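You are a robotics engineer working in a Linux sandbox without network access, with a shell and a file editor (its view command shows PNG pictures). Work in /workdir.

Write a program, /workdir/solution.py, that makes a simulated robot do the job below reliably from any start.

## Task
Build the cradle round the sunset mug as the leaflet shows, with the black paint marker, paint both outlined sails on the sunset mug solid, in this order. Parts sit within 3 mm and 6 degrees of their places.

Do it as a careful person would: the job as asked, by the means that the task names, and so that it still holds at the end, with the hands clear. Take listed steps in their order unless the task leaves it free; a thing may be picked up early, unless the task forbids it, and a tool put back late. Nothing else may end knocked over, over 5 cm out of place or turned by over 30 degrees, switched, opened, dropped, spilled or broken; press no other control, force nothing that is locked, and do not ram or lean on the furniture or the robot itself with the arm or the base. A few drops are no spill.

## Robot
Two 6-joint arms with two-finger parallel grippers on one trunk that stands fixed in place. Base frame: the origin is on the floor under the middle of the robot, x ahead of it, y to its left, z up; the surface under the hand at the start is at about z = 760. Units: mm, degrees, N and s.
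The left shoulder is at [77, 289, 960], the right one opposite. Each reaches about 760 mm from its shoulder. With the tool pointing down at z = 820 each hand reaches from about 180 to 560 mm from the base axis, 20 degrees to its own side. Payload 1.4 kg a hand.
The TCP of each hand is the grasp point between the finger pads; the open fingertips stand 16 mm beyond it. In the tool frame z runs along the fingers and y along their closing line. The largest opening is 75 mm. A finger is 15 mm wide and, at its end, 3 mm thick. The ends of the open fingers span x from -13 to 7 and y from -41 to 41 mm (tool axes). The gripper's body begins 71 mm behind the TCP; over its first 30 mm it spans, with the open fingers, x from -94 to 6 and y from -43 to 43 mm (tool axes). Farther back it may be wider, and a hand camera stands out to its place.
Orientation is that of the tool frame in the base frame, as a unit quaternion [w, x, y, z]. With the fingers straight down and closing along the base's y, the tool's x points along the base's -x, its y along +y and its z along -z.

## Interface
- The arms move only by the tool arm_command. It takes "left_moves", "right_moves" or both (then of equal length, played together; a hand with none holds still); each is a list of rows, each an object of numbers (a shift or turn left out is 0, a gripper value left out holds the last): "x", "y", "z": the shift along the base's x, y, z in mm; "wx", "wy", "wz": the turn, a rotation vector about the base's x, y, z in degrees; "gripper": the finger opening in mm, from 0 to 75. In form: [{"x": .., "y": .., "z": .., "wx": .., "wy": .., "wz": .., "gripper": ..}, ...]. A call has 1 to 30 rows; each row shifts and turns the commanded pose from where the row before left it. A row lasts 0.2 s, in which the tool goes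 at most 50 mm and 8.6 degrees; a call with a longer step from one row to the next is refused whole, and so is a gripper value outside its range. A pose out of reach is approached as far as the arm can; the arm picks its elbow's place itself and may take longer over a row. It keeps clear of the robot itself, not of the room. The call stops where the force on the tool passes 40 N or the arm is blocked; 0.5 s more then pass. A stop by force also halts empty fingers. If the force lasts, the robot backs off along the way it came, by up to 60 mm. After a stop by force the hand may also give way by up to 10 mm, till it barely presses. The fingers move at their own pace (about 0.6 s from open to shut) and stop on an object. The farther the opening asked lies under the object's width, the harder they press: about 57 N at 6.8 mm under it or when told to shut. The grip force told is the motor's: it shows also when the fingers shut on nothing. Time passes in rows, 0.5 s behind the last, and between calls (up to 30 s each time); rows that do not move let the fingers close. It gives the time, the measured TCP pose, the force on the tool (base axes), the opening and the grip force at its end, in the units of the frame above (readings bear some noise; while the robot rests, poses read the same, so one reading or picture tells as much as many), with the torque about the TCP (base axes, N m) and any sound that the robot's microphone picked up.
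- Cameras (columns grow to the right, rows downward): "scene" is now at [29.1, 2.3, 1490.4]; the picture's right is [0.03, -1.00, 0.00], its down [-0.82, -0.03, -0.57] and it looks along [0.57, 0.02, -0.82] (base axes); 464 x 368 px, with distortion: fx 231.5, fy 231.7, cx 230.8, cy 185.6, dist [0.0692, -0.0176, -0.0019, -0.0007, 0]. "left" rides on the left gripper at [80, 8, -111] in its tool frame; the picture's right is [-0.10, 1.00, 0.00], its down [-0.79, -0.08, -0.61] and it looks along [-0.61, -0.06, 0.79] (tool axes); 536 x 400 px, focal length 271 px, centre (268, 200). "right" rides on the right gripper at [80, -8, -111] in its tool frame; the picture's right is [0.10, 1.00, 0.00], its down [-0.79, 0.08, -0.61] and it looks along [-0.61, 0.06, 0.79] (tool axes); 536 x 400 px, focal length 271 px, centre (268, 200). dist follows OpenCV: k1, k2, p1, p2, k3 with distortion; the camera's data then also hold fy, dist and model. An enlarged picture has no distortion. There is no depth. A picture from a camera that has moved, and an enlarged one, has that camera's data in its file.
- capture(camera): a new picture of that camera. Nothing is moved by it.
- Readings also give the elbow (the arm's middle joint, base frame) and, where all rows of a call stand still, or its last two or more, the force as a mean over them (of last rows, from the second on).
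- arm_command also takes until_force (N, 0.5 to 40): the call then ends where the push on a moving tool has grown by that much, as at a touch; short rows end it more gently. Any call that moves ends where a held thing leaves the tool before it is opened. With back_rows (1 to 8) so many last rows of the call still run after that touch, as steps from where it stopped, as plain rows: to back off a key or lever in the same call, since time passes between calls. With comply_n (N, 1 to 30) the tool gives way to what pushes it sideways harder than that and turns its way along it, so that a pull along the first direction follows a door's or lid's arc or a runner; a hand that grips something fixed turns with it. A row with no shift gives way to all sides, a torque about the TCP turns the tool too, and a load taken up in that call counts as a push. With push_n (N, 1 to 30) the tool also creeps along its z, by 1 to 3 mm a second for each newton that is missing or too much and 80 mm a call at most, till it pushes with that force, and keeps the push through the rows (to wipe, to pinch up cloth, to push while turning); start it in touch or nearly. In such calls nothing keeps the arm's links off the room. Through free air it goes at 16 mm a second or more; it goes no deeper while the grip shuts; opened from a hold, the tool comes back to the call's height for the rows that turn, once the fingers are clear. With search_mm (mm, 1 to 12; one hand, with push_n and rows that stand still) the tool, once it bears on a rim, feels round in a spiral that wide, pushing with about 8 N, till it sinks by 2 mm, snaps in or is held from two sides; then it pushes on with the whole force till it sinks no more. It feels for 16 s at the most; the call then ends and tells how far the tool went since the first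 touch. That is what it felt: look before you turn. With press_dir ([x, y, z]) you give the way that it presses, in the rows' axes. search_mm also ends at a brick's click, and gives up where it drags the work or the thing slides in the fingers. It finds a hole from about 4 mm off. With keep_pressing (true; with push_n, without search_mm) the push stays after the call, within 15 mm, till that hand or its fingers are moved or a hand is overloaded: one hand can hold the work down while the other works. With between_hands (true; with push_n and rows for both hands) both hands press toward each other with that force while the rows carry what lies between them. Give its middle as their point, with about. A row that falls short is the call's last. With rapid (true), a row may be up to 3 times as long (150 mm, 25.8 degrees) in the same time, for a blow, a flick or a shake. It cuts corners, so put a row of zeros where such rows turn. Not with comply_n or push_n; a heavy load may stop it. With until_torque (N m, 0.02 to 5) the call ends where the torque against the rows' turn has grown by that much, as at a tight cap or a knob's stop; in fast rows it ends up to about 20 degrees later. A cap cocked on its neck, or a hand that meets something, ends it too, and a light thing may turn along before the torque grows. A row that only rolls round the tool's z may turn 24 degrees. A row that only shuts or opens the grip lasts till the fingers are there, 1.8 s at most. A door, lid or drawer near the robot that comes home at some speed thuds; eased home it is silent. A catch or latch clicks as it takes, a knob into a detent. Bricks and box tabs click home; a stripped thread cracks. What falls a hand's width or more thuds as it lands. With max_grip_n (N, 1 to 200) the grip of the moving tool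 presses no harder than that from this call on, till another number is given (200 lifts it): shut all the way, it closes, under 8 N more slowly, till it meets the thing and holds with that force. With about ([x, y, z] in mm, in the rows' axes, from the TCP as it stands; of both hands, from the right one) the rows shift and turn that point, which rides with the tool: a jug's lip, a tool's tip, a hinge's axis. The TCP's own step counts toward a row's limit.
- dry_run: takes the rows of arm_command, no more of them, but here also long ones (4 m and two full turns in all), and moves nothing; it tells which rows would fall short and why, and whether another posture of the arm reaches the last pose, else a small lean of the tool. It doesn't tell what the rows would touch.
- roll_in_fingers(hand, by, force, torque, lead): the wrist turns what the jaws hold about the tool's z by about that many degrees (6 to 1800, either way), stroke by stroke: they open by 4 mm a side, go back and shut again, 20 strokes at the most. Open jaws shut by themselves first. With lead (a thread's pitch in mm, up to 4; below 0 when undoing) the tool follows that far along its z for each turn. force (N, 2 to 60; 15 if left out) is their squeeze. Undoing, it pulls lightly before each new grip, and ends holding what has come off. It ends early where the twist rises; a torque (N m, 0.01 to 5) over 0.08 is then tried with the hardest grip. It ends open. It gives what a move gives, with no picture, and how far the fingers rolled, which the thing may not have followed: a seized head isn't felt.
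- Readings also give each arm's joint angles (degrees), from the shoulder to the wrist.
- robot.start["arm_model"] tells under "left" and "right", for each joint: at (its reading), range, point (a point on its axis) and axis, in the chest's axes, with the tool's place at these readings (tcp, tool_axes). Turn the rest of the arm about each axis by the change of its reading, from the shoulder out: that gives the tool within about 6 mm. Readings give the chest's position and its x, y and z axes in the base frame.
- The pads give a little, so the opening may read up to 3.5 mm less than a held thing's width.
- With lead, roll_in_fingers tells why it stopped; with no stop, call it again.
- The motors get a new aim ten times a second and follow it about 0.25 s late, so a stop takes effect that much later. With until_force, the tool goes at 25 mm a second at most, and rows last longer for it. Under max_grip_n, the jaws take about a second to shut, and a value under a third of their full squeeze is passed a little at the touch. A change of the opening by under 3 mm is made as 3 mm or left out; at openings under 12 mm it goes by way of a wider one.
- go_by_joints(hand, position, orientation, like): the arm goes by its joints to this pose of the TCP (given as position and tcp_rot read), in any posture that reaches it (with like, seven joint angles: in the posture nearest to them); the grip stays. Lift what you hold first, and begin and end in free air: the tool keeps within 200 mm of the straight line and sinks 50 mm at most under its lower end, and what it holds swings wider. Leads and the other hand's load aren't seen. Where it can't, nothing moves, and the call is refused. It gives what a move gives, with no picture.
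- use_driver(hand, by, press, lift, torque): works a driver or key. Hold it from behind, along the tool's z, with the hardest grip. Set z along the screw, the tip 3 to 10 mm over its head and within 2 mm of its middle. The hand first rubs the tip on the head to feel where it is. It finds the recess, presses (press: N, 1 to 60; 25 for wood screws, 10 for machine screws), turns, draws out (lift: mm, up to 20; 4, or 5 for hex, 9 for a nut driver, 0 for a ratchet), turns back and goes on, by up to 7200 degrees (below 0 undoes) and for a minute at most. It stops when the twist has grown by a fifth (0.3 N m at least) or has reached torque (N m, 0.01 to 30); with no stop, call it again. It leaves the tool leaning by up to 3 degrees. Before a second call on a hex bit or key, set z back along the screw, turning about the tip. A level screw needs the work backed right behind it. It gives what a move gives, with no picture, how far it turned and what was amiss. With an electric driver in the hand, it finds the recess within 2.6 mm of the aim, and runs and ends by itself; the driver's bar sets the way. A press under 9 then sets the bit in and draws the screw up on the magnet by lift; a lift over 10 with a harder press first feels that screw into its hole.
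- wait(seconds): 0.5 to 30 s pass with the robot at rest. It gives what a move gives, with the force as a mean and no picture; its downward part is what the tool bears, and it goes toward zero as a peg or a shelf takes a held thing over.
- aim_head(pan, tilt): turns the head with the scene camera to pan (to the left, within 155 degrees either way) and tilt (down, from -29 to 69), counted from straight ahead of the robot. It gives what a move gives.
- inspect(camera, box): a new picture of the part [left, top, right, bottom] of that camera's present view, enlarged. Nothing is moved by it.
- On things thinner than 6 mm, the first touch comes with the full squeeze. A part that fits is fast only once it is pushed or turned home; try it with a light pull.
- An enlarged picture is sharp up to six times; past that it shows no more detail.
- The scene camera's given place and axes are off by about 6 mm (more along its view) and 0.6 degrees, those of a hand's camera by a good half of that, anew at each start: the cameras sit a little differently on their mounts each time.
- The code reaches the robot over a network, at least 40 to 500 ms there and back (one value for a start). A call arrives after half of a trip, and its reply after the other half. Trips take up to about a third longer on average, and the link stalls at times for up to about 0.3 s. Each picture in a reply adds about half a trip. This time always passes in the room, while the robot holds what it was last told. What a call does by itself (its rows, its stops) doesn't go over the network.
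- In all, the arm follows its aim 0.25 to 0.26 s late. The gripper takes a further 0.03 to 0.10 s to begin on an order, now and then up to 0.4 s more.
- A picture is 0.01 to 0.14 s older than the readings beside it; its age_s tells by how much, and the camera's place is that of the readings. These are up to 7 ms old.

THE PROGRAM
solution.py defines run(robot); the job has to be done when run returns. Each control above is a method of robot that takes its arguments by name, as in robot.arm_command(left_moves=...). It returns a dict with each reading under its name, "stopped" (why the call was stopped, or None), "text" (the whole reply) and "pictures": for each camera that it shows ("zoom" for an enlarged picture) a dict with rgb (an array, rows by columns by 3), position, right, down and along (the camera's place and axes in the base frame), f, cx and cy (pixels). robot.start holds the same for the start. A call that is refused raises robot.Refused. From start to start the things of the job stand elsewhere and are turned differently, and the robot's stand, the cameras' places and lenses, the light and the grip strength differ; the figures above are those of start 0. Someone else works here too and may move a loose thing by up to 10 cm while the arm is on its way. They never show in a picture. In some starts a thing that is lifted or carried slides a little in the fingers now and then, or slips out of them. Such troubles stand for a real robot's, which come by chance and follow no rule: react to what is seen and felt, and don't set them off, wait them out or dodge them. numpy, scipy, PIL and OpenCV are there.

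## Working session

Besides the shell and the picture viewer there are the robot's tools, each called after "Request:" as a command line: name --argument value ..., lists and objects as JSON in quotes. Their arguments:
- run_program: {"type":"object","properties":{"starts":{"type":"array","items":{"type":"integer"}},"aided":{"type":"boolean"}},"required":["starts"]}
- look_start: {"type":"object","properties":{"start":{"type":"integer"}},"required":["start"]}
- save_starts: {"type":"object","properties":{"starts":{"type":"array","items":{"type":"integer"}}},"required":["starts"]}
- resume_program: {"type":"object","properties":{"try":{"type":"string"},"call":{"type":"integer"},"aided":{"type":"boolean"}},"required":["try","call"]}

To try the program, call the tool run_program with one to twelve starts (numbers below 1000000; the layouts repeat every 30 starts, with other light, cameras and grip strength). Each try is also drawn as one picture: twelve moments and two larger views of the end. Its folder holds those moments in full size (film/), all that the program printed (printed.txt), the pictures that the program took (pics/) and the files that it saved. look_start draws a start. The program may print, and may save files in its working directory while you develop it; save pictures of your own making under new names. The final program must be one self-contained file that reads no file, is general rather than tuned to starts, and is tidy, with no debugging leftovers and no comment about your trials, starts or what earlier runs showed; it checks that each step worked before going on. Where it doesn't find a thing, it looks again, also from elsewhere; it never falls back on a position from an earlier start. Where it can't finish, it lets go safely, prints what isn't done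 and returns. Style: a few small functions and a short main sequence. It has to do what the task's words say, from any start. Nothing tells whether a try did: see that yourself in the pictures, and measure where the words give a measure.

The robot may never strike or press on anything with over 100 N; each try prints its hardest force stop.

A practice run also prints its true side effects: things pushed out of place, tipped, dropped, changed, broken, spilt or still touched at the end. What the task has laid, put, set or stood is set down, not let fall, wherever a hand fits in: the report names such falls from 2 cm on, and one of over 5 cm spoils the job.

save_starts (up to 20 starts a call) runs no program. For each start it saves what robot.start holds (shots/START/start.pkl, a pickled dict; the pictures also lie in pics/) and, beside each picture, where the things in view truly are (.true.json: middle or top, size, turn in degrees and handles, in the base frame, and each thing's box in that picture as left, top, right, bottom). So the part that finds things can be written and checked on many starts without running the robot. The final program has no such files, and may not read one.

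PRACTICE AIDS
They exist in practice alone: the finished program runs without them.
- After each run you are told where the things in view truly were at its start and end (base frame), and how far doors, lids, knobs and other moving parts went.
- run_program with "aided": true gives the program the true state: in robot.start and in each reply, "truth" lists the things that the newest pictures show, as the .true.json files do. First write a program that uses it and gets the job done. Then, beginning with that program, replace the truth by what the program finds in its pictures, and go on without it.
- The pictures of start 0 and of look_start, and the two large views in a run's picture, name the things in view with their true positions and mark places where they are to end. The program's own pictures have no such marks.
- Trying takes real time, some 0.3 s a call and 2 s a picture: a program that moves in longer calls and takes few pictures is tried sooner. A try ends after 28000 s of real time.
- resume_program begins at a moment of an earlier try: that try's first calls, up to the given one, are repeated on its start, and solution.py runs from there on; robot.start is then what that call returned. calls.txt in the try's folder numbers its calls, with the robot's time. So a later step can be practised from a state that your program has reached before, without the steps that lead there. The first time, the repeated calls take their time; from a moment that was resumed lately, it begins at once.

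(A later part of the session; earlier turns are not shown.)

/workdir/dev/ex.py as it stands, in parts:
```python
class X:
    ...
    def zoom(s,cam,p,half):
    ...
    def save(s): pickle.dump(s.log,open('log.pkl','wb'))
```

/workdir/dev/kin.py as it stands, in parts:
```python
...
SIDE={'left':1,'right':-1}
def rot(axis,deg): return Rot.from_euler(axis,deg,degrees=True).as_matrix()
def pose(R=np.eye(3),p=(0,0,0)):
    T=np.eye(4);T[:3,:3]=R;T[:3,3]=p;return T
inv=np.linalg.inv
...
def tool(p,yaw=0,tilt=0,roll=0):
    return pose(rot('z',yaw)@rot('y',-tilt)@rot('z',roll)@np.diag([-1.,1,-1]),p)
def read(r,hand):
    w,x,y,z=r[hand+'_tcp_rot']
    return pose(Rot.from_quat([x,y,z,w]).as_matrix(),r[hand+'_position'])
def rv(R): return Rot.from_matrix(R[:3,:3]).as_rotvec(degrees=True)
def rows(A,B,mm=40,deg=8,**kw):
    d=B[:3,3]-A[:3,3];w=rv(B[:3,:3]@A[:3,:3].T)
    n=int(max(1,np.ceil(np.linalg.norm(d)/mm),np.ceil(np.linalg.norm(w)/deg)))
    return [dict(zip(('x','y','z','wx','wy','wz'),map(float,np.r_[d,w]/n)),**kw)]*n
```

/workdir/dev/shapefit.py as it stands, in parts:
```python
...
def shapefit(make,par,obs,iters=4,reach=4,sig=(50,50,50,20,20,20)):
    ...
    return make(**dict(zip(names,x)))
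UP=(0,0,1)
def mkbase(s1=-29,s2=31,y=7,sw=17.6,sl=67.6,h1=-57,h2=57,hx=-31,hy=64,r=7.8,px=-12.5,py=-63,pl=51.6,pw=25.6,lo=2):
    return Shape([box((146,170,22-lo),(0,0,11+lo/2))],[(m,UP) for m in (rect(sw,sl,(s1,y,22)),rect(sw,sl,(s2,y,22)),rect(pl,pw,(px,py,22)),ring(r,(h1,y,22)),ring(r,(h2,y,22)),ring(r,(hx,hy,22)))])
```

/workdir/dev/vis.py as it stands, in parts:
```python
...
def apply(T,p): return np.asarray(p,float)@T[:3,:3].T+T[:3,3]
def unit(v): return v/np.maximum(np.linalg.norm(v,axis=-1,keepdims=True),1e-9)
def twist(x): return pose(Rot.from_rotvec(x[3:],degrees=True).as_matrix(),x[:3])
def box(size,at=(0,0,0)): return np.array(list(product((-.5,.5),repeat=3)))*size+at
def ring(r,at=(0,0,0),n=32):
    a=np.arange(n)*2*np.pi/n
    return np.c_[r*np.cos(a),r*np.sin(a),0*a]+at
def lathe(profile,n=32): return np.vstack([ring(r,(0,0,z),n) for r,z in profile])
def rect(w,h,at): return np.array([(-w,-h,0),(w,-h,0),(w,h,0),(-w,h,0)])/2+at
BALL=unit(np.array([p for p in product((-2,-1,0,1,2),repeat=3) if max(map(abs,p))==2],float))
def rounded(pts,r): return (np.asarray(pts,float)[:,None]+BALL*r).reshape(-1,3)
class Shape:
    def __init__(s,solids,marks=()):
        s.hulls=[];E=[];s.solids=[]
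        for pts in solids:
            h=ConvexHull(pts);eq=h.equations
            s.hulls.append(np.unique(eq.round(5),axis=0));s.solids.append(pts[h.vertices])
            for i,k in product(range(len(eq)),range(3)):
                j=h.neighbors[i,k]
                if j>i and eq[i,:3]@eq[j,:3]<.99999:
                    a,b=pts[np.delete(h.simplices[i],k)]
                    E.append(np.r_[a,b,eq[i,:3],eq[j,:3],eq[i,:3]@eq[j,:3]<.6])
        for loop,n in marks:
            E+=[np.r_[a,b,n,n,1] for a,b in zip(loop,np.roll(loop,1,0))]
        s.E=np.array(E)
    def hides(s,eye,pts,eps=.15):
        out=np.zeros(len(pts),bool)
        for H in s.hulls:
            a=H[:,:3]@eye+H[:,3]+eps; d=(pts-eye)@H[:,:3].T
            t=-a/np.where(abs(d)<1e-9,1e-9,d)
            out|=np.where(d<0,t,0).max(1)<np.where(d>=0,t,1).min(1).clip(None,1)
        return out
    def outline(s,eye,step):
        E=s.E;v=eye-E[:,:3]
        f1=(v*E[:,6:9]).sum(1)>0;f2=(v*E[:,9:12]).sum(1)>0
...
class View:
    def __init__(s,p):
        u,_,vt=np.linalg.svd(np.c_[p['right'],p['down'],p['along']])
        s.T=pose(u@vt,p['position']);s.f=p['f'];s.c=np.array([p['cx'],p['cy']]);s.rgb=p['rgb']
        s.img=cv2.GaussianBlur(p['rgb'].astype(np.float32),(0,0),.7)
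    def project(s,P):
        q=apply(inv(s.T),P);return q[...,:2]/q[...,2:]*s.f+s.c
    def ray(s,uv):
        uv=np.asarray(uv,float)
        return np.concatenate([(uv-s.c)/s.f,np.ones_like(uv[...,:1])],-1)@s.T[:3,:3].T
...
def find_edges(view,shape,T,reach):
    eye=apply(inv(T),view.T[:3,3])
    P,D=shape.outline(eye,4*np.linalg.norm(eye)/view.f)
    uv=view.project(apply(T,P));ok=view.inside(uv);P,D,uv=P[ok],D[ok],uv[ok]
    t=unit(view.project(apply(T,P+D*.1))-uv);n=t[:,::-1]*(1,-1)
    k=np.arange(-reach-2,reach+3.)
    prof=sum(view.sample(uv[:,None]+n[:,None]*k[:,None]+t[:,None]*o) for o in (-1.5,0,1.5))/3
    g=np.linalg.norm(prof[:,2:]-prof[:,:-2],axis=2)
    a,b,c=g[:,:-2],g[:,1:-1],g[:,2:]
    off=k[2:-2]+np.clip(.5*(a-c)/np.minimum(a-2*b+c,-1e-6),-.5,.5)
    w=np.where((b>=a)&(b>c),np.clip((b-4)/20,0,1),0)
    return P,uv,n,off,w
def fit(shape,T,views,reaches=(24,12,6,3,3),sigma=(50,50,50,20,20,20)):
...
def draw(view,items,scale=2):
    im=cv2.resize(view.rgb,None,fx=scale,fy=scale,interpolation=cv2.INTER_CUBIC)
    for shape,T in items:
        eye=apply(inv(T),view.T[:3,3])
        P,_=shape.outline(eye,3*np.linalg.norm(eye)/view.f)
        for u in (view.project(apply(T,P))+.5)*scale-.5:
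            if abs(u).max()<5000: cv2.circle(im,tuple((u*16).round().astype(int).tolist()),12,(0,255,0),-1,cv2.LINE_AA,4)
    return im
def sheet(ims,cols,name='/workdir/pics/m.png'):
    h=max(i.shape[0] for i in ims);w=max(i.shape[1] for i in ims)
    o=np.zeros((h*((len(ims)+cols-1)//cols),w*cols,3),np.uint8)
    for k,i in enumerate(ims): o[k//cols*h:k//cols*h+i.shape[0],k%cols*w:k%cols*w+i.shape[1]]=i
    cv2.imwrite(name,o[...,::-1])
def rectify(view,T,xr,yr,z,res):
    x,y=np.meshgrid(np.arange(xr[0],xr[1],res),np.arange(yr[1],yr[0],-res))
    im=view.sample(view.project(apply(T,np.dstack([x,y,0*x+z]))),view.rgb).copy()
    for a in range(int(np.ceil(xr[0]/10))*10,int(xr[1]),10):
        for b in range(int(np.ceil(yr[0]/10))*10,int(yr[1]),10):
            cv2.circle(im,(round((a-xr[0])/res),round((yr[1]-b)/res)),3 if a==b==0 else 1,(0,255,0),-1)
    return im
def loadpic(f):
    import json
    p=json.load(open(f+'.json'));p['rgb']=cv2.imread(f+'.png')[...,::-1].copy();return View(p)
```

View /workdir/pics/m.png

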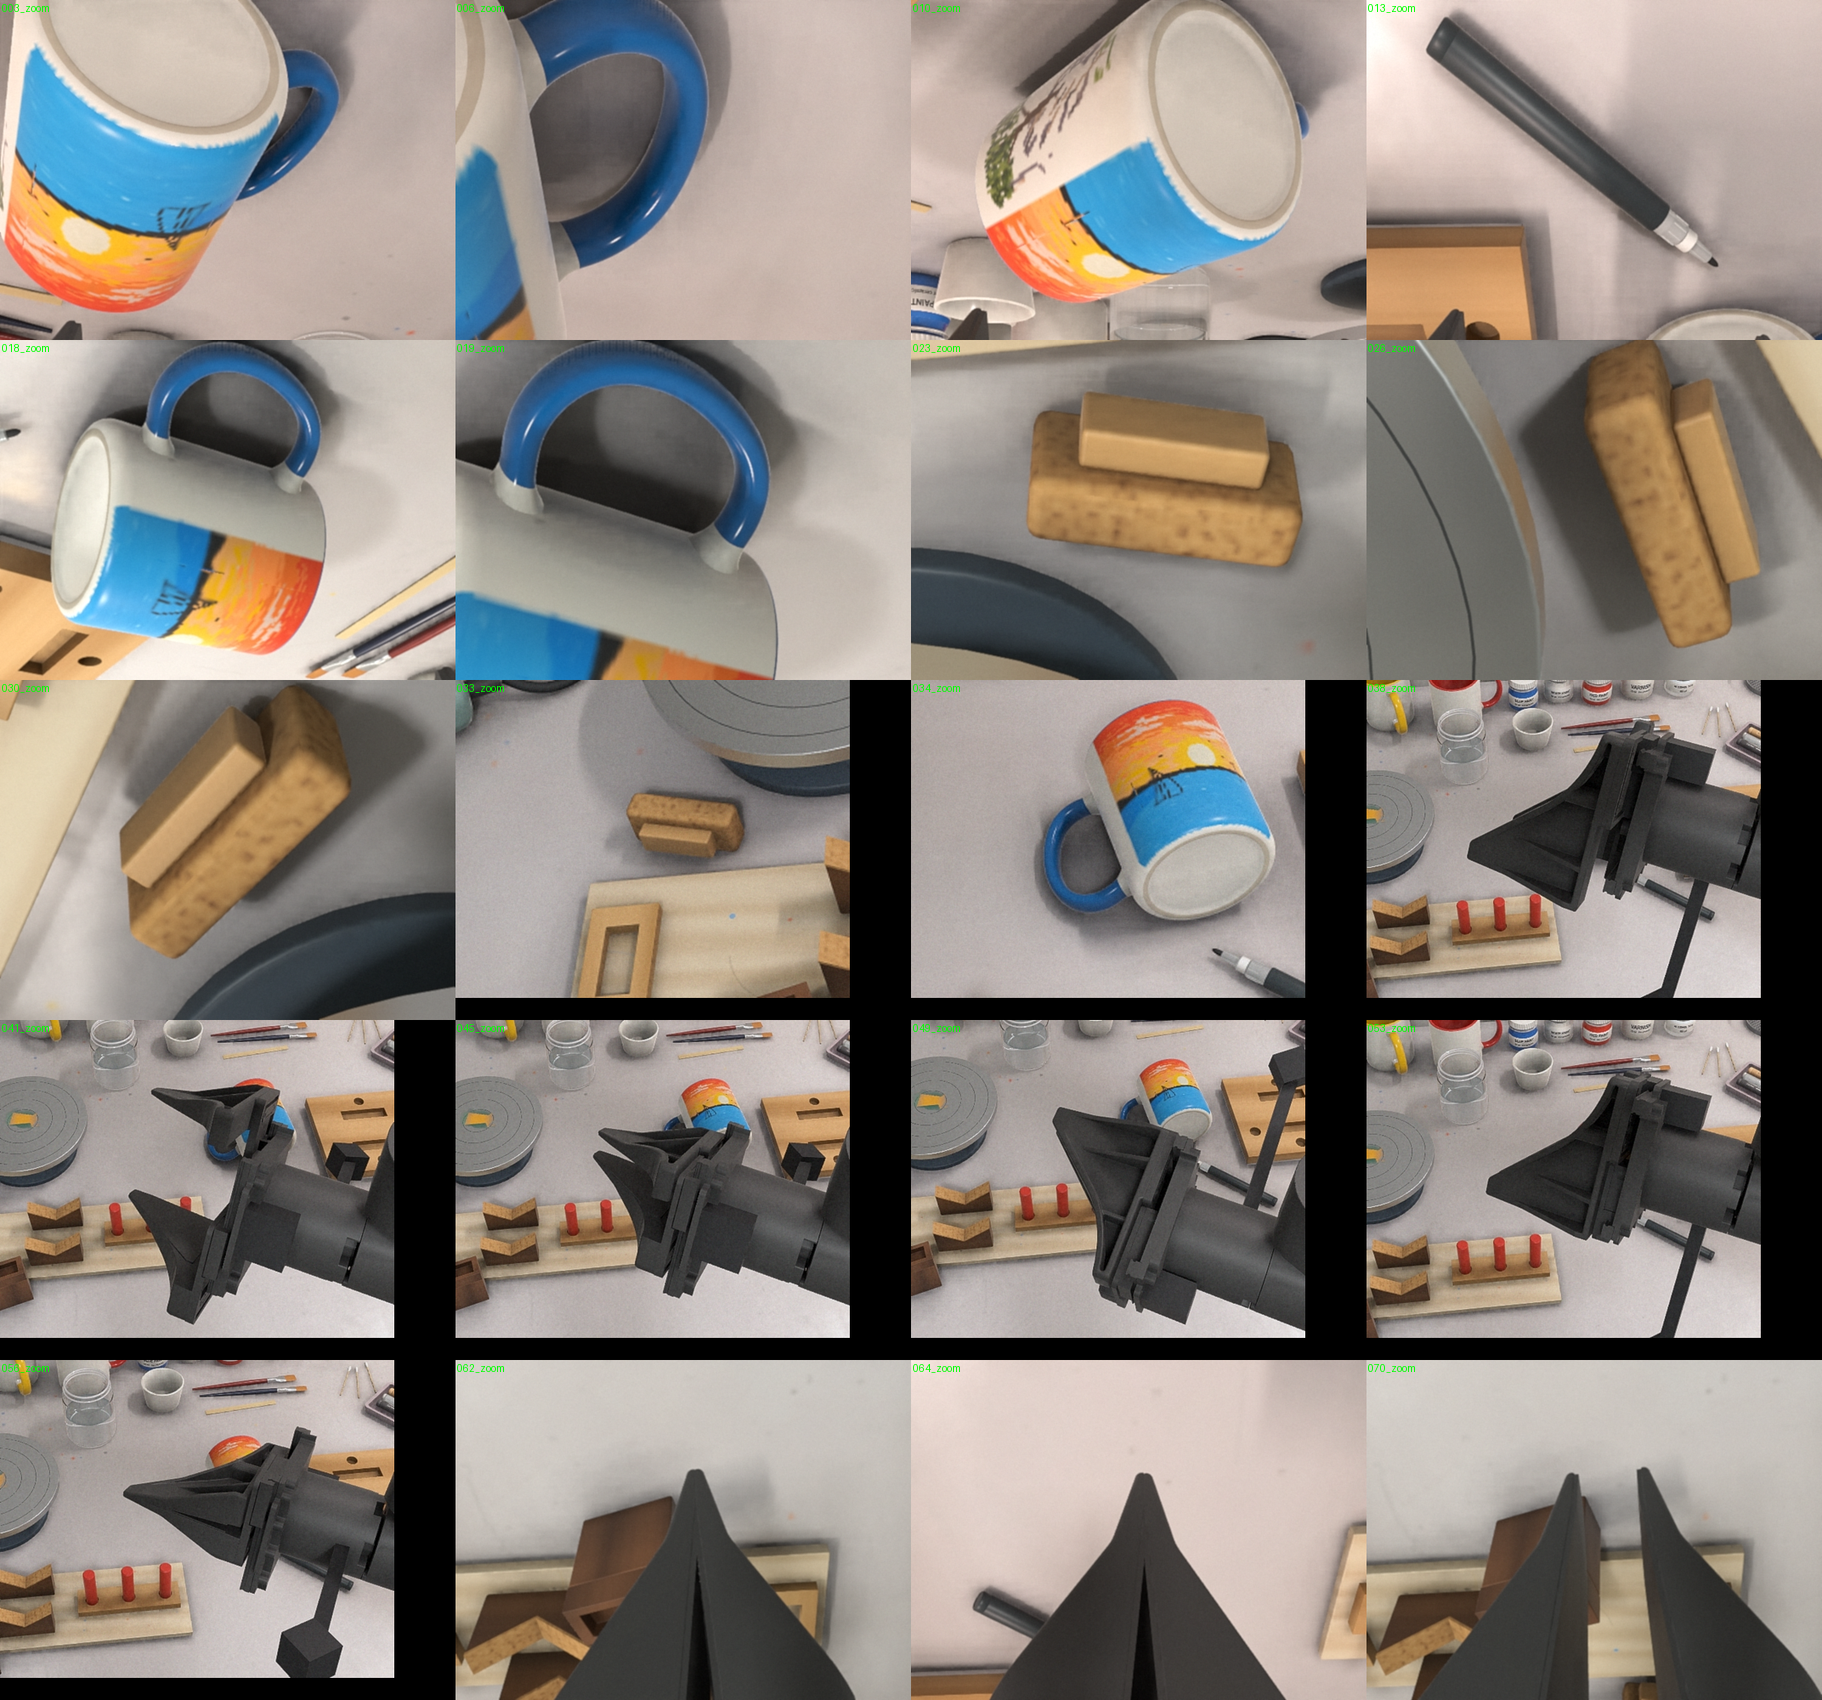

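```bash
cd /workdir/dev; python3 - <<'EOF'
s=open('vis.py').read()
s=s.replace("s.img=cv2.GaussianBlur(p['rgb'].astype(np.float32),(0,0),.7)","s.img=cv2.GaussianBlur((p['rgb'].astype(np.float32)/255)**2.2,(0,0),.7)")
s=s.replace("""    w=np.where((b>=a)&(b>c),np.clip((b-4)/20,0,1),0)""","""    seen=255*prof**(1/2.2)
    w=np.where((b>=a)&(b>c),np.clip((np.linalg.norm(seen[:,3:-1]-seen[:,1:-3],axis=2)-4)/20,0,1),0)""")
open('vis.py','w').write(s)
EOF
cat > t4.py <<'EOF'
exec(open('shapefit.py').read())
L=pickle.load(open('../runs/009_start1/log.pkl','rb'))
Z=[l for l in L if l[0]=='scene' and 'dist' not in l[1]][2:]
ims=[]
for k,plane in ((4,'xz'),(3,'xz'),(5,'yz'),(2,'yz'),(1,'yz')):
    v=View(Z[k][1]);T=read(Z[k][2],'right')@twist([0,0,0,-.3,-1.2,5.9])
    print(apply(inv(T),v.T[:3,3]))
    v.rgb=(255*(v.rgb/255)**.5).astype(np.uint8)
    M=pose(np.array([[1,0,0],[0,0,-1],[0,1,0.]])) if plane=='xz' else pose(np.array([[0,0,1],[1,0,0],[0,1,0.]]))
    ims.append(rectify(v,T@M,(-120,60) if plane=='xz' else (-90,90),(-170,30),0,.35))
sheet(ims,3)
EOF
python3 t4.py
```

```text
[-140.44  418.5  -137.59]
[-171.36 -401.02 -137.1 ]
[ 381.55  206.56 -140.79]
[-420.74 -130.02 -132.99]
[-420.85 -129.05 -135.95]
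```

View /workdir/pics/m.png

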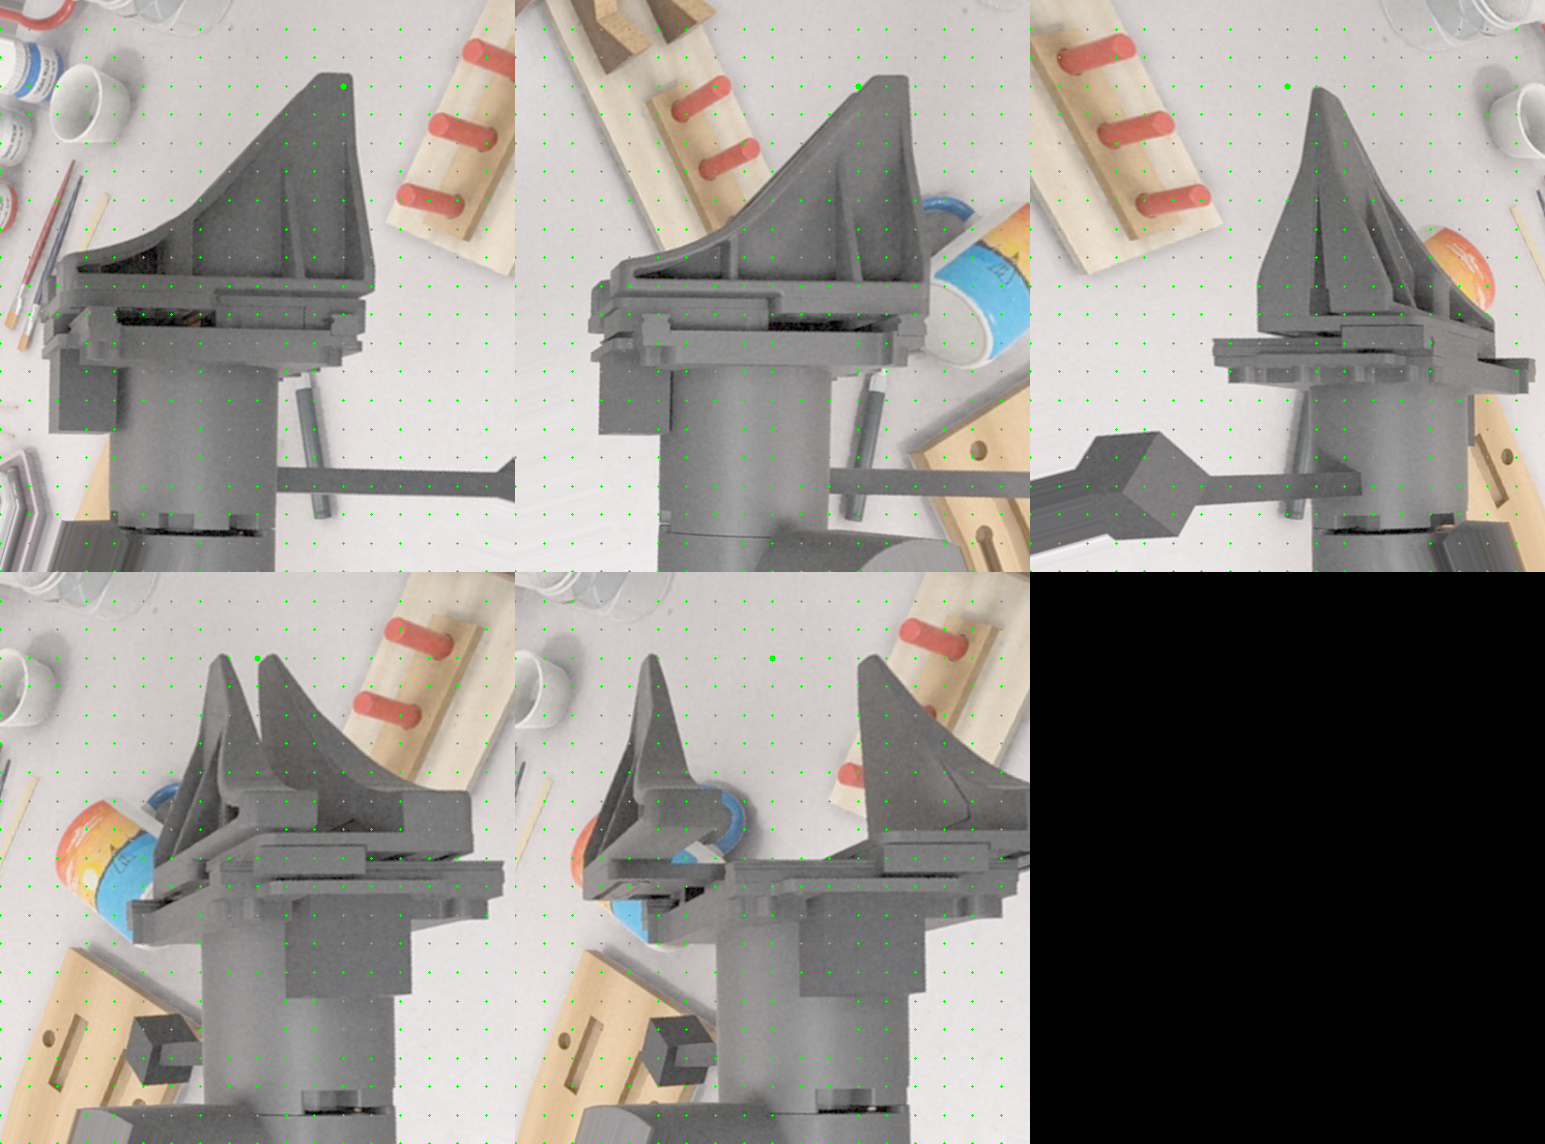

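```bash
cd /workdir/dev; cat > t5.py <<'EOF'
exec(open('shapefit.py').read())
def toolview(p,r,h):
    v=View(p);v.T=inv(read(r,h))@v.T;return v
def mkf(w,zt=10,xt=6,tt=2,zm=-18,xm=7,tm=6,zb=-58,xb=11,tb=23):
    S=[]
    for s in (-1,1):
        lv=[[(x,s*(w/2+t),z) for x in xs for t in (0,th)] for z,xs,th in ((zt,(xt,-6),tt),(zm,(xm,-32),tm),(zb,(xb,-70),tb))]
        S+=[np.array(lv[0]+lv[1]),np.array(lv[1]+lv[2])]
    return Shape(S)
P=[]
for s in range(30):
    d=pickle.load(open(f'/workdir/shots/{s}/start.pkl','rb'))
    for h in SIDE:
        v=toolview(d['pictures'][h],d,h)
        g=v.rgb.max(2)
        m=(g<105).astype(np.uint8)
        tips=[]
        for sg in (-1,1):
            u=v.project(np.array([6,sg*39,12.])).astype(int)
            w=m[u[1]-20:u[1]+30,u[0]-22:u[0]+22]
            n,lab=cv2.connectedComponents(w)
            if n!=2: break
            ys,xs=np.nonzero(w)
            if ys.min()==0 or len(ys)>700: break
            k=ys<=ys.min()+1
            tips.append((u[0]-22+xs[k].mean(),u[1]-20+ys.min()-.5))
        if len(tips)==2:
            a,b=v.ray(tips)
            t=np.linalg.lstsq(np.c_[-a,b],[0,76.5,0],rcond=None)[0]
            P.append(v.T[:3,3]+(a*t[0]+b*t[1])/2)
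P=np.array(P);print(len(P),P.mean(0),np.median(P,0),P.std(0));print(v.T)
L=pickle.load(open('../runs/009_start1/log.pkl','rb'))[-24:]
ims=[]
for h in SIDE:
    for cam,p,r in L:
        if cam==h and p['f']>300 and r[h+'_gripper_width'] in (14,66,26):
            v=toolview(p,r,h);S=mkf(r[h+'_gripper_width'])
            T,sc=fit(S,np.eye(4),[v],(32,16,8,4),(4,4,4,.3,.3,.3));print(h,T[:3,3],rv(T),sc)
            v.rgb=(255*(v.rgb/255)**.5).astype(np.uint8)
            ims.append(draw(v,[(S,T)],1))
sheet(ims,3)
EOF
python3 t5.py
```

```text
10 [ 6.52  0.23 13.18] [ 6.85  0.58 12.86] [1.73 2.04 2.75]
[[   0.1    -0.79   -0.61   81.08]
 [   1.      0.08    0.06   -7.99]
 [  -0.     -0.61    0.79 -110.95]
 [   0.      0.      0.      1.  ]]
left [3.55 3.19 1.38] [-1.23 -0.07 -0.2 ] 0.3654743390357698
left [0.11 2.73 7.33] [-1.99 -0.31 -1.72] 0.46683673469387754
left [-4.47  0.27 16.08] [-0.92  0.68 -0.93] 0.3770739064856712
right [ 3.73 -0.06  1.39] [-0.6   1.35  0.53] 0.48091603053435117
right [1.58 0.99 4.92] [0.65 0.95 1.93] 0.44473007712082263
right [1.59 0.18 4.75] [-1.17 -1.04 -0.84] 0.4221879815100154
```

View /workdir/pics/m.png

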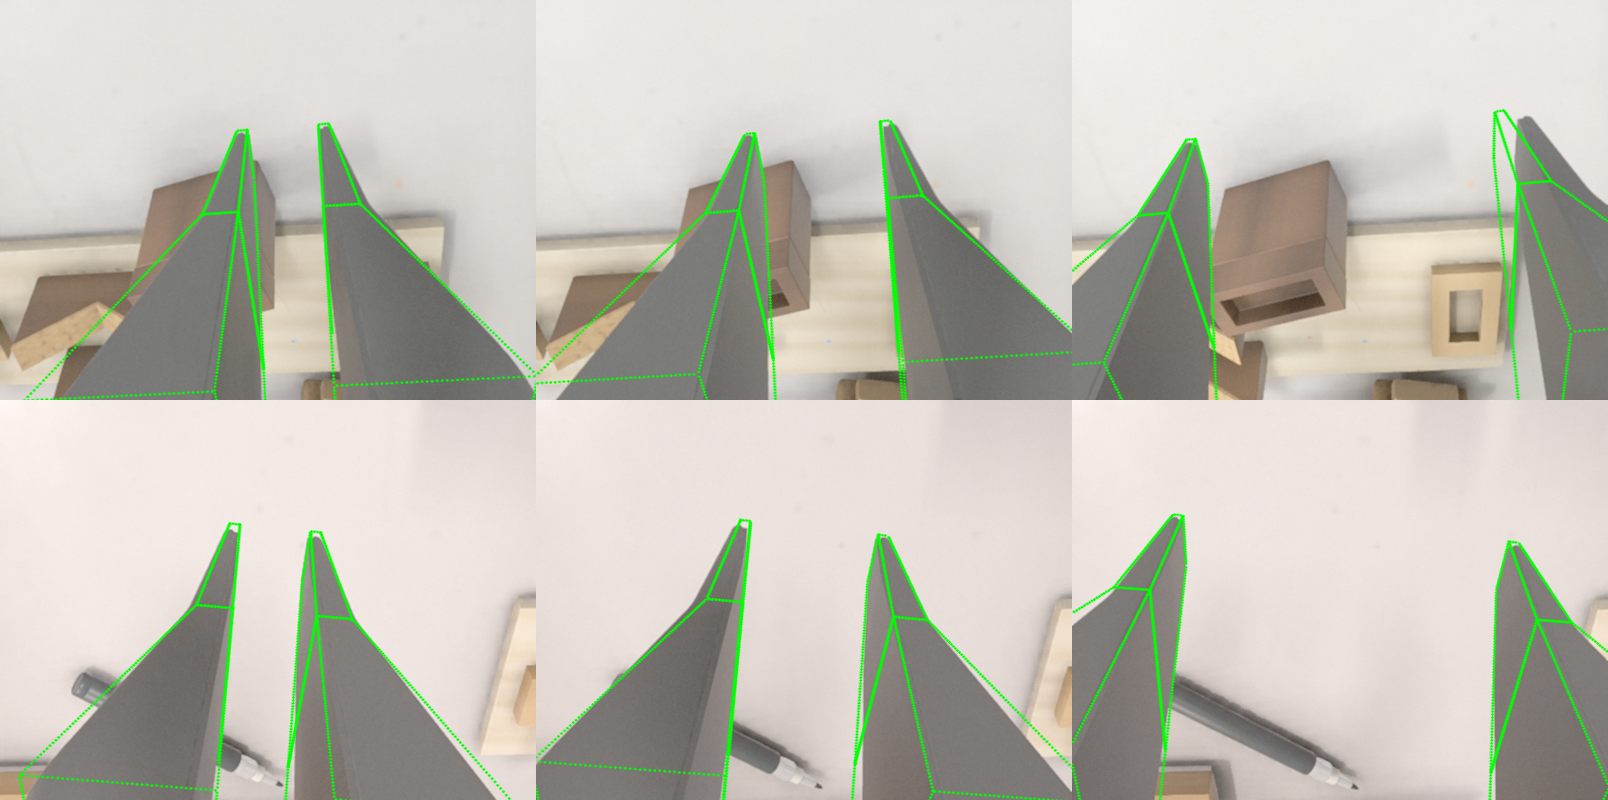

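```bash
cd /workdir/dev; cat >> shapefit.py <<'EOF'
def mkvee(low=3,top=22,t=16):
    half=[np.array([(s*x,y,z) for x,z in ((0,-22),(33,-22),(33,top),(0,low),(-20,-22)) for y in (-t/2,t/2)]) for s in (-1,1)]
    return Shape(half)
def mkrest(a=13.6,b=37.6,d=10):
    return Shape([box((24,50,66))],[(rect(a,b,(0,0,33)),UP)])
def mkpad(h=12,r=3,a=12,b=36,r2=1):
    return Shape([rounded(box(np.array((26,54,h))-2*r,(0,0,11-h/2)),r),rounded(box(np.array((a,b,16))-2*r2,(0,0,-3)),r2)])
def mkmug(R=41,fr=35.5,fh=6,cx=50,cz=1,ax=28,az=31,w=7,t=4.5,ring1=33.5,top=47.5):
    a=np.linspace(0,np.pi/2,4)
    S=[lathe([(fr+(R-fr)*np.sin(k),-48+fh*(1-np.cos(k))) for k in a]+[(R,top)],48)]
    sec=[np.array([(cx+(ax+t*np.cos(b))*np.cos(k),w*np.sin(b),cz+(az+t*np.cos(b))*np.sin(k)) for b in np.arange(12)*np.pi/6]) for k in np.radians(np.linspace(-110,110,15))]
    return Shape(S+[np.vstack(sec[i:i+2]) for i in range(14)],[(ring(ring1,(0,0,-48)),(0,0,-1))],smooth=True)
def mkmarker(r=6,z1=34,r1=5.2,z2=43,r2=4.2,z3=48,r3=3,z4=57,r4=2.3,rn=1.5):
    return Shape([lathe([(r-1,-62),(r,-61),(r,z1)],16),lathe([(r1,z1-1),(r1,z2)],16),lathe([(r2,z2-1),(r2,z3)],16),lathe([(r3,z3-1),(r4,z4)],16),lathe([(rn,z4-1),(rn,59),(1,61.2),(.4,62)],16)])
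def cams(run): return [(c,View(p),r) for c,p,r in pickle.load(open(f'/workdir/runs/{run}/log.pkl','rb')) if p['f']>300]
def anchor(v,T,uv):
    T=T.copy();d=v.ray(uv);T[:3,3]=v.T[:3,3]+unit(d)*np.linalg.norm(T[:3,3]-v.T[:3,3]);return T
EOF
python3 - <<'EOF'
s=open('vis.py').read()
s=s.replace("def __init__(s,solids,marks=()):","def __init__(s,solids,marks=(),smooth=False):").replace("eq[i,:3]@eq[j,:3]<.6])","eq[i,:3]@eq[j,:3]<.6 and not smooth])")
open('vis.py','w').write(s)
EOF
cat > t6.py <<'EOF'
exec(open('shapefit.py').read())
A=cams('006_start0');B=cams('009_start1');ims=[]
def multi(S,T,v,n=12,sp=6,sa=6):
    rng=np.random.default_rng(0);best=(None,-1)
    for k in range(n):
        try: r=fit(S,T@twist(rng.normal(size=6)*([sp]*3+[sa]*3)*(k>0)*.6),[v],(40,24,12,6,3,2),(10,10,10,10,10,10))
        except Exception as e: continue
        if r[1]>best[1]: best=r
    print('  ',best[0][:3,3],round(best[1],2));return [v,best[0]]
def do(make,par,obs):
    S=shapefit(make,par,obs,6,10,(10,10,10,10,10,10))
    for v,T in obs: ims.append(draw(v,[(S,T)],1))
do(mkvee,dict(low=3,top=22,t=16),[multi(mkvee(),anchor(A[10][1],pose(rot('z',-88),(410,102,792)),(280,140)),A[10][1])])
do(mkrest,dict(a=13.6,b=37.6),[multi(mkrest(),anchor(A[11][1],pose(rot('z',-161),(393,14,803)),(295,150)),A[11][1])])
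Tp=pose(rot('z',-15)@rot('y',90),(574,219,773))
do(mkpad,dict(h=12,r=3,a=12,b=36,r2=1),[multi(mkpad(),anchor(B[k][1],Tp,uv),B[k][1],30,2,8) for k,uv in ((6,(300,155)),(7,(365,175)),(8,(270,155)))])
Rm=rot('z',7)@np.c_[(0,1,0),(0,0,1),(1,0,0)]@rot('z',-26)
Tm=pose(Rm,np.array((640,-165,792))-21*Rm[:,0]);Tm0=Tm.copy();Tm0[0,3]-=50
for k in (0,1,2,3): B[k][1].T=read(B[k][2],'right')@twist([0,0,0,-.3,-1.2,5.9])@inv(read(B[k][2],'right'))@B[k][1].T
M=mkmug();v8=loadpic('../runs/005_start0/pics/008_zoom')
do(mkmug,dict(fr=35.5,fh=6,cx=50,cz=1,ax=28,az=31,w=7,t=4.5,ring1=33.5,top=47.5),[multi(M,Tm,B[k][1],6,4,3) for k in (0,4,10)]+[multi(M,Tm0,v8,6,4,3)])
Tk=pose(rot('z',49)@rot('y',90),(527,-244,766))
do(mkmarker,dict(r=6,z1=34,r1=5.2,z2=43,r2=4.2,z3=48,r3=3,z4=57,r4=2.3,rn=1.5),[multi(mkmarker(),Tk,B[3][1],6,3,2)])
sheet([cv2.resize(i,None,fx=.8,fy=.8,interpolation=cv2.INTER_AREA) for i in ims],4)
EOF
time python3 t6.py
```

```text
   [411.33 104.63 766.95] 0.63
{'low': 2.07, 'top': 22.81, 't': 16.55} rms [0.68]
   [395.92  17.16 796.56] 0.6
{'a': 15.6, 'b': 37.9} rms [0.53]
   [566.99 225.72 769.83] 0.75
   [556.68 224.   777.3 ] 0.58
   [567.15 224.58 772.99] 0.64
{'h': 12.68, 'r': 2.97, 'a': 13.59, 'b': 36.47, 'r2': 1.91} rms [0.51 0.7  0.7 ]
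   [ 642.33 -183.71  797.2 ] 0.36
   [ 634.66 -172.97  787.7 ] 0.41
   [ 646.14 -198.7   807.64] 0.4
   [ 585.45 -188.7   806.23] 0.55
{'fr': 32.41, 'fh': 7.57, 'cx': 49.75, 'cz': 0.92, 'ax': 28.76, 'az': 31.52, 'w': 6.79, 't': 4.21, 'ring1': 33.71, 'top': 46.78} rms [0.85 0.71 0.65 0.64]
   [ 524.06 -241.69  771.42] 0.88
{'r': 5.92, 'z1': 30.33, 'r1': 4.54, 'z2': 41.45, 'r2': 3.83, 'z3': 46.91, 'r3': 2.54, 'z4': 57.43, 'r4': 2.13, 'rn': 1.52} rms [0.45]
real	0m16.577s
user	0m23.803s
sys	0m1.217s
```

View /workdir/pics/m.png

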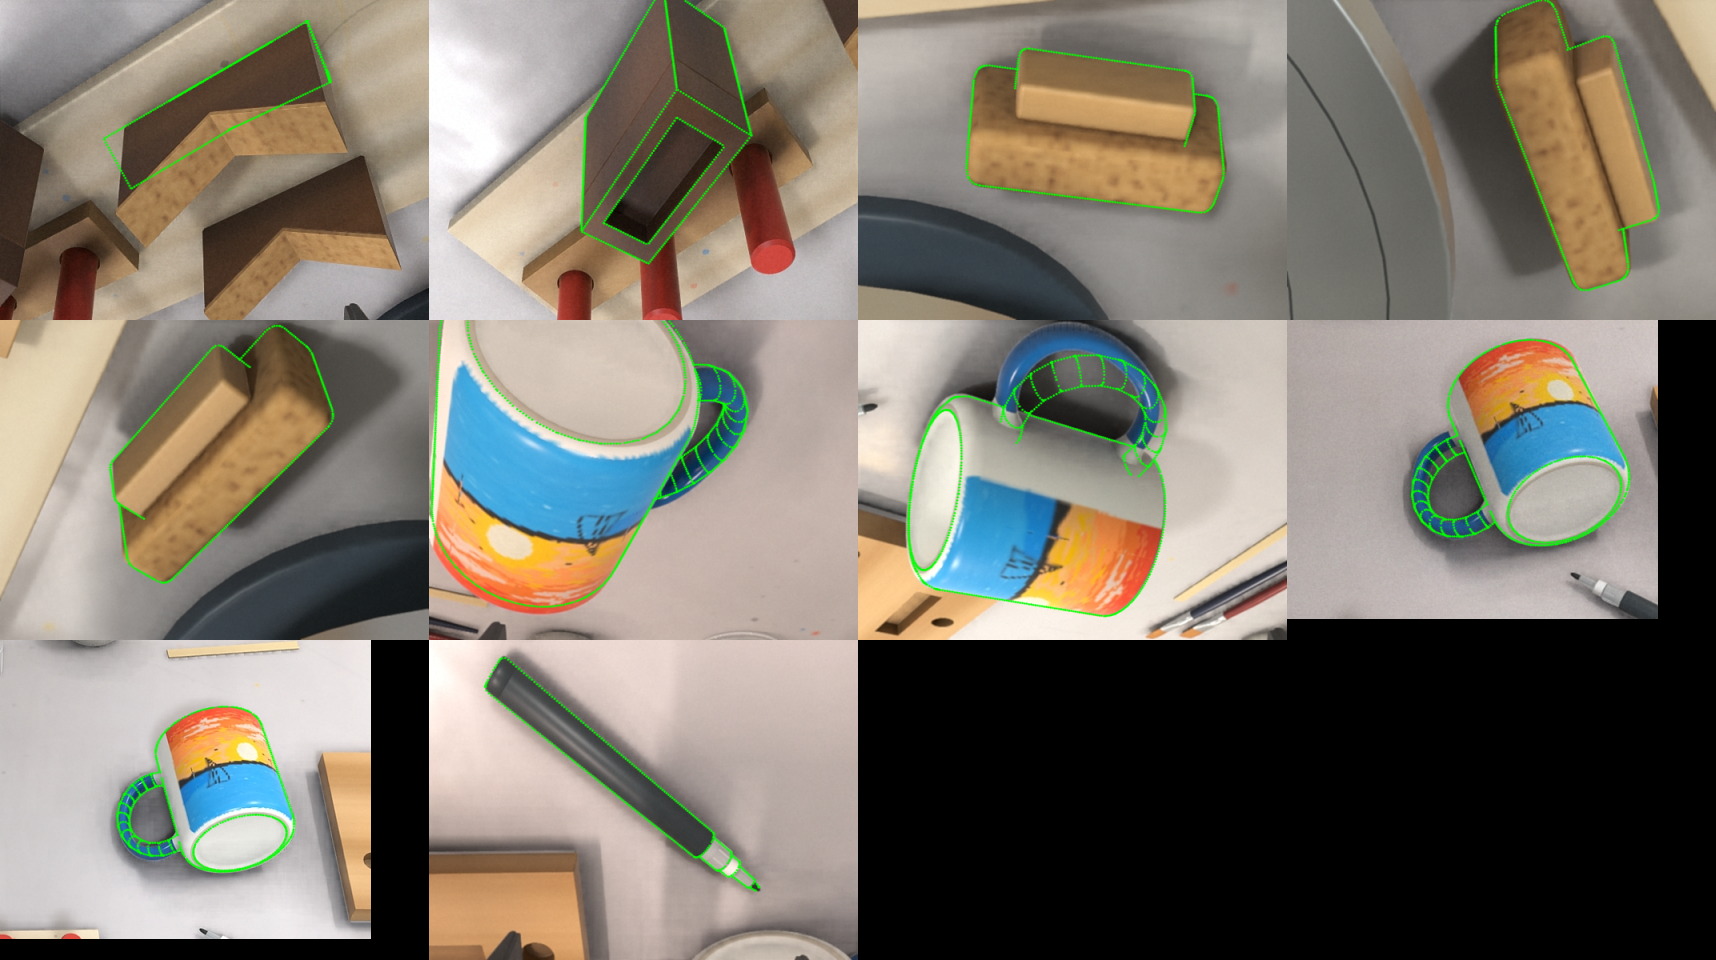

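```bash
cd /workdir/dev; python3 - <<'EOF'
s=open('vis.py').read()
a=s.index('def box(');b=s.index('    def hides')
s=s[:a]+'''def ring(r,at=(0,0,0),n=32):
    a=np.arange(n)*2*np.pi/n
    return np.c_[r*np.cos(a),r*np.sin(a),0*a]+at
def rect(w,h,at,r=0):
    c=np.array([(1,1,0),(-1,1,0),(-1,-1,0),(1,-1,0)])*(w/2-r,h/2-r,0)+at
    return np.vstack([np.roll(ring(r,p,12),-3*k,0)[:4] for k,p in enumerate(c)]) if r else c
def block(w,h,z0,z1,x=0,y=0): return [rect(w,h,(x,y,z)) for z in (z0,z1)]
def cushion(w,h,z0,z1,r):
    e=[(r*(1-np.cos(a)),r*np.sin(a)+.05) for a in np.radians([0,30,60,90])]
    return [rect(w-2*(r-k),h-2*(r-k),(0,0,z),k) for z,k in [(z0+d,k) for d,k in e]+[(z1-d,k) for d,k in e[::-1]]]
def lathe(profile,n=32): return [ring(r,(0,0,z),n) for r,z in profile]
class Shape:
    def __init__(s,lofts,marks=()):
        s.hulls=[];E=[];s.solids=[]
        for V in map(np.array,lofts):
            W=np.roll(V,-1,1)
            N=unit(np.cross(W[1:]-V[:-1],V[1:]-W[:-1]))
            caps=[unit(np.cross(V[k],W[k]).sum(0))*sg+0*V[:1] for k,sg in ((0,-1),(-1,1))]
            M=np.vstack([caps[0],N,caps[1]])
            E+=[np.dstack(e).reshape(-1,12) for e in ((V,W,M[:-1],M[1:]),(V[:-1],V[1:],N,np.roll(N,1,1)))]
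            parts=[ConvexHull(np.vstack(V[i:i+2])) for i in range(len(V)-1)]
            whole=ConvexHull(np.vstack(V))
            for h in [whole] if whole.volume<1.001*sum(p.volume for p in parts) else parts:
                s.hulls.append(np.unique(h.equations.round(5),axis=0));s.solids.append(h.points[h.vertices])
        E=np.vstack(E)
        E=[np.c_[E,(E[:,6:9]*E[:,9:]).sum(1)<.6]]
        for loop,n in marks:
            E+=[np.r_[a,b,n,n,1] for a,b in zip(loop,np.roll(loop,1,0))]
        s.E=np.vstack(E)
'''+s[b:]
open('vis.py','w').write(s)
s=open('shapefit.py').read()
a=s.index('def mkbase');b=s.index('def cams')
s=s[:a]+s[b:]+"exec(open('/workdir/dev/models.py').read())\n"
open('shapefit.py','w').write(s)
open('models.py','w').write('''UP=(0,0,1)
def mkbase(s1=-29,s2=31,y=7,sw=17.6,sl=67.6,h1=-56.8,h2=56.8,hx=-31,hy=64,r=7.8,px=-12,py=-63,pl=51.6,pw=25.6,lo=4):
    return Shape([block(146,170,lo,22)],[(m,UP) for m in (rect(sw,sl,(s1,y,22)),rect(sw,sl,(s2,y,22)),rect(pl,pw,(px,py,22)),ring(r,(h1,y,22)),ring(r,(h2,y,22)),ring(r,(hx,hy,22)))])
def mkvee(low=3,top=22,t=16):
    return Shape([[[(x,-t/2,-22),(x,t/2,-22),(x,t/2,z),(x,-t/2,z)] for x,z in ((-33,top),(0,low),(33,top))]])
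def mkrest(a=15.6,b=37.6):
    return Shape([block(24,50,-33,33)],[(rect(a,b,(0,0,33)),UP)])
def mkpad(h=12,r=3,a=14,b=36,r2=1):
    return Shape([cushion(26,54,11-h,11,r),cushion(a,b,-11,5,r2)])
def mkmug(R=41,fr=34,fh=7,cx=50,cz=1,ax=28.5,az=31.5,w=7,t=4.3,ring1=33.7,top=47.3):
    a=np.linspace(0,np.pi/2,5)
    S=lathe([(fr+(R-fr)*np.sin(k),-48+fh*(1-np.cos(k))) for k in a]+[(R,top)],48)
    sec=[[(cx+(ax+t*np.cos(b))*np.cos(k),w*np.sin(b),cz+(az+t*np.cos(b))*np.sin(k)) for b in np.arange(12)*np.pi/6] for k in np.radians(np.linspace(-110,110,15))]
    return Shape([S,sec],[(ring(ring1,(0,0,-48)),(0,0,-1))])
def mkmarker(r=6,z1=30.3,r1=4.6,z2=41.5,r2=3.8,z3=47,r3=2.6,z4=57.4,r4=2.1,rn=1.5):
    return Shape([lathe([(r-1,-62),(r,-61),(r,z1)],16),lathe([(r1,z1-1),(r1,z2),(r2,z2+.3),(r2,z3),(r3,z3+.3),(r4,z4)],16),lathe([(rn,z4-1),(rn,59),(1,61.2),(.4,62)],16)])
def mkpeg(c=1): return Shape([lathe([(7-c,-32),(7,-32+c),(7,32-c),(7-c,32)],24)],[(ring(7-c,(0,0,32)),UP)])
def mkboard(rx=104,rl=116,rw=30,rh=20,sx=-153,sw=30,sl=60,sh=20,a=15.6,b=37.6):
    return Shape([block(350,100,0,10),block(rl,rw,9,rh,rx),block(sw,sl,9,sh,sx)],[(rect(a,b,(sx,0,sh)),UP)])
''')
s=open('t6.py').read()
s=s.replace("do(mkrest","v9=loadpic('../runs/005_start0/pics/009_zoom');v10=loadpic('../runs/005_start0/pics/010_zoom')\ndo(mkboard,dict(rx=104,rl=116,rw=30,sx=-153,sw=30,sl=60,a=15.6,b=37.6),[multi(mkboard(),pose(rot('z',-88),(431,80,762)),v,6,4,1) for v in (v9,v10)])\n#do(mkrest").replace("do(mkmarker","#do(mkmarker").replace("[multi(M,Tm,B[k][1],6,4,3) for k in (0,4,10)]","[multi(M,Tm,B[k][1],25,8,6) for k in (0,4,10)]").replace("dict(fr=35.5,fh=6,cx=50,cz=1,ax=28,az=31,w=7,t=4.5,ring1=33.5,top=47.5)","dict(fr=34,fh=7,cx=50,cz=1,ax=28.5,az=31.5,w=7,t=4.3,ring1=33.7,top=47.3)").replace("a=12,b=36","a=14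,b=36").replace("],4)\n","],3)\n").replace("fx=.8,fy=.8","fx=1,fy=1")
s=s.replace("S=shapefit(make,par,obs,6,10,","S=shapefit(make,par,obs,10,7,")
open('t6.py','w').write(s)
EOF
time python3 t6.py
cat > e1.py <<'EOF'
def run(robot):
    x=X(robot)
    a,b=(rows(x.cmd[h],tool((200,560*SIDE[h],1000),60*SIDE[h],10)) for h in SIDE)
    n=max(len(a),len(b));pad=lambda r:r+[{'x':0}]*(n-len(r))
    robot.arm_command(left_moves=pad(a),right_moves=pad(b))
    x.r=robot.aim_head(pan=0,tilt=60)
    r=robot.capture(camera='scene');x.c['scene']=r['pictures']['scene'];x.log.append(('scene',x.c['scene'],r['truth']))
    for px in (310,600):
        for py in (-330,20,370): x.zoom('scene',(px,py,760),205)
    for t in r['truth']:
        if t['name'] in ('hand rest','cork pad'): x.zoom('scene',t['centre'],120)
    x.save()
EOF
cat kin.py ex.py e1.py > ../solution.py
```

```text
   [413.6  104.03 782.82] 0.57
{'low': -0.73, 'top': 23.83, 't': 16.34} rms [0.45]
   [419.59  80.21 783.18] 0.5
   [411.46  69.04 803.27] 0.62
{'rx': 107.24, 'rl': 116.55, 'rw': 33.36, 'sx': -152.05, 'sw': 32.3, 'sl': 58.51, 'a': 13.35, 'b': 35.39} rms [0.47 0.43]
   [568.47 225.6  768.06] 0.65
   [556.83 224.29 776.95] 0.57
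   [568.53 223.06 769.76] 0.77
{'h': 12.44, 'r': 3.03, 'a': 13.97, 'b': 36.24, 'r2': 1.74} rms [0.48 0.61 0.41]
   [ 647.16 -180.66  791.54] 0.45
   [ 635.25 -173.45  787.45] 0.49
   [ 648.44 -201.14  805.31] 0.58
   [ 584.09 -188.48  807.77] 0.61
{'fr': 30.0, 'fh': 5.7, 'cx': 50.33, 'cz': 1.03, 'ax': 28.46, 'az': 33.6, 'w': 6.96, 't': 4.23, 'ring1': 32.9, 'top': 47.23} rms [0.68 0.58 0.43 0.45]
real	0m20.174s
user	0m29.345s
sys	0m1.369s
```

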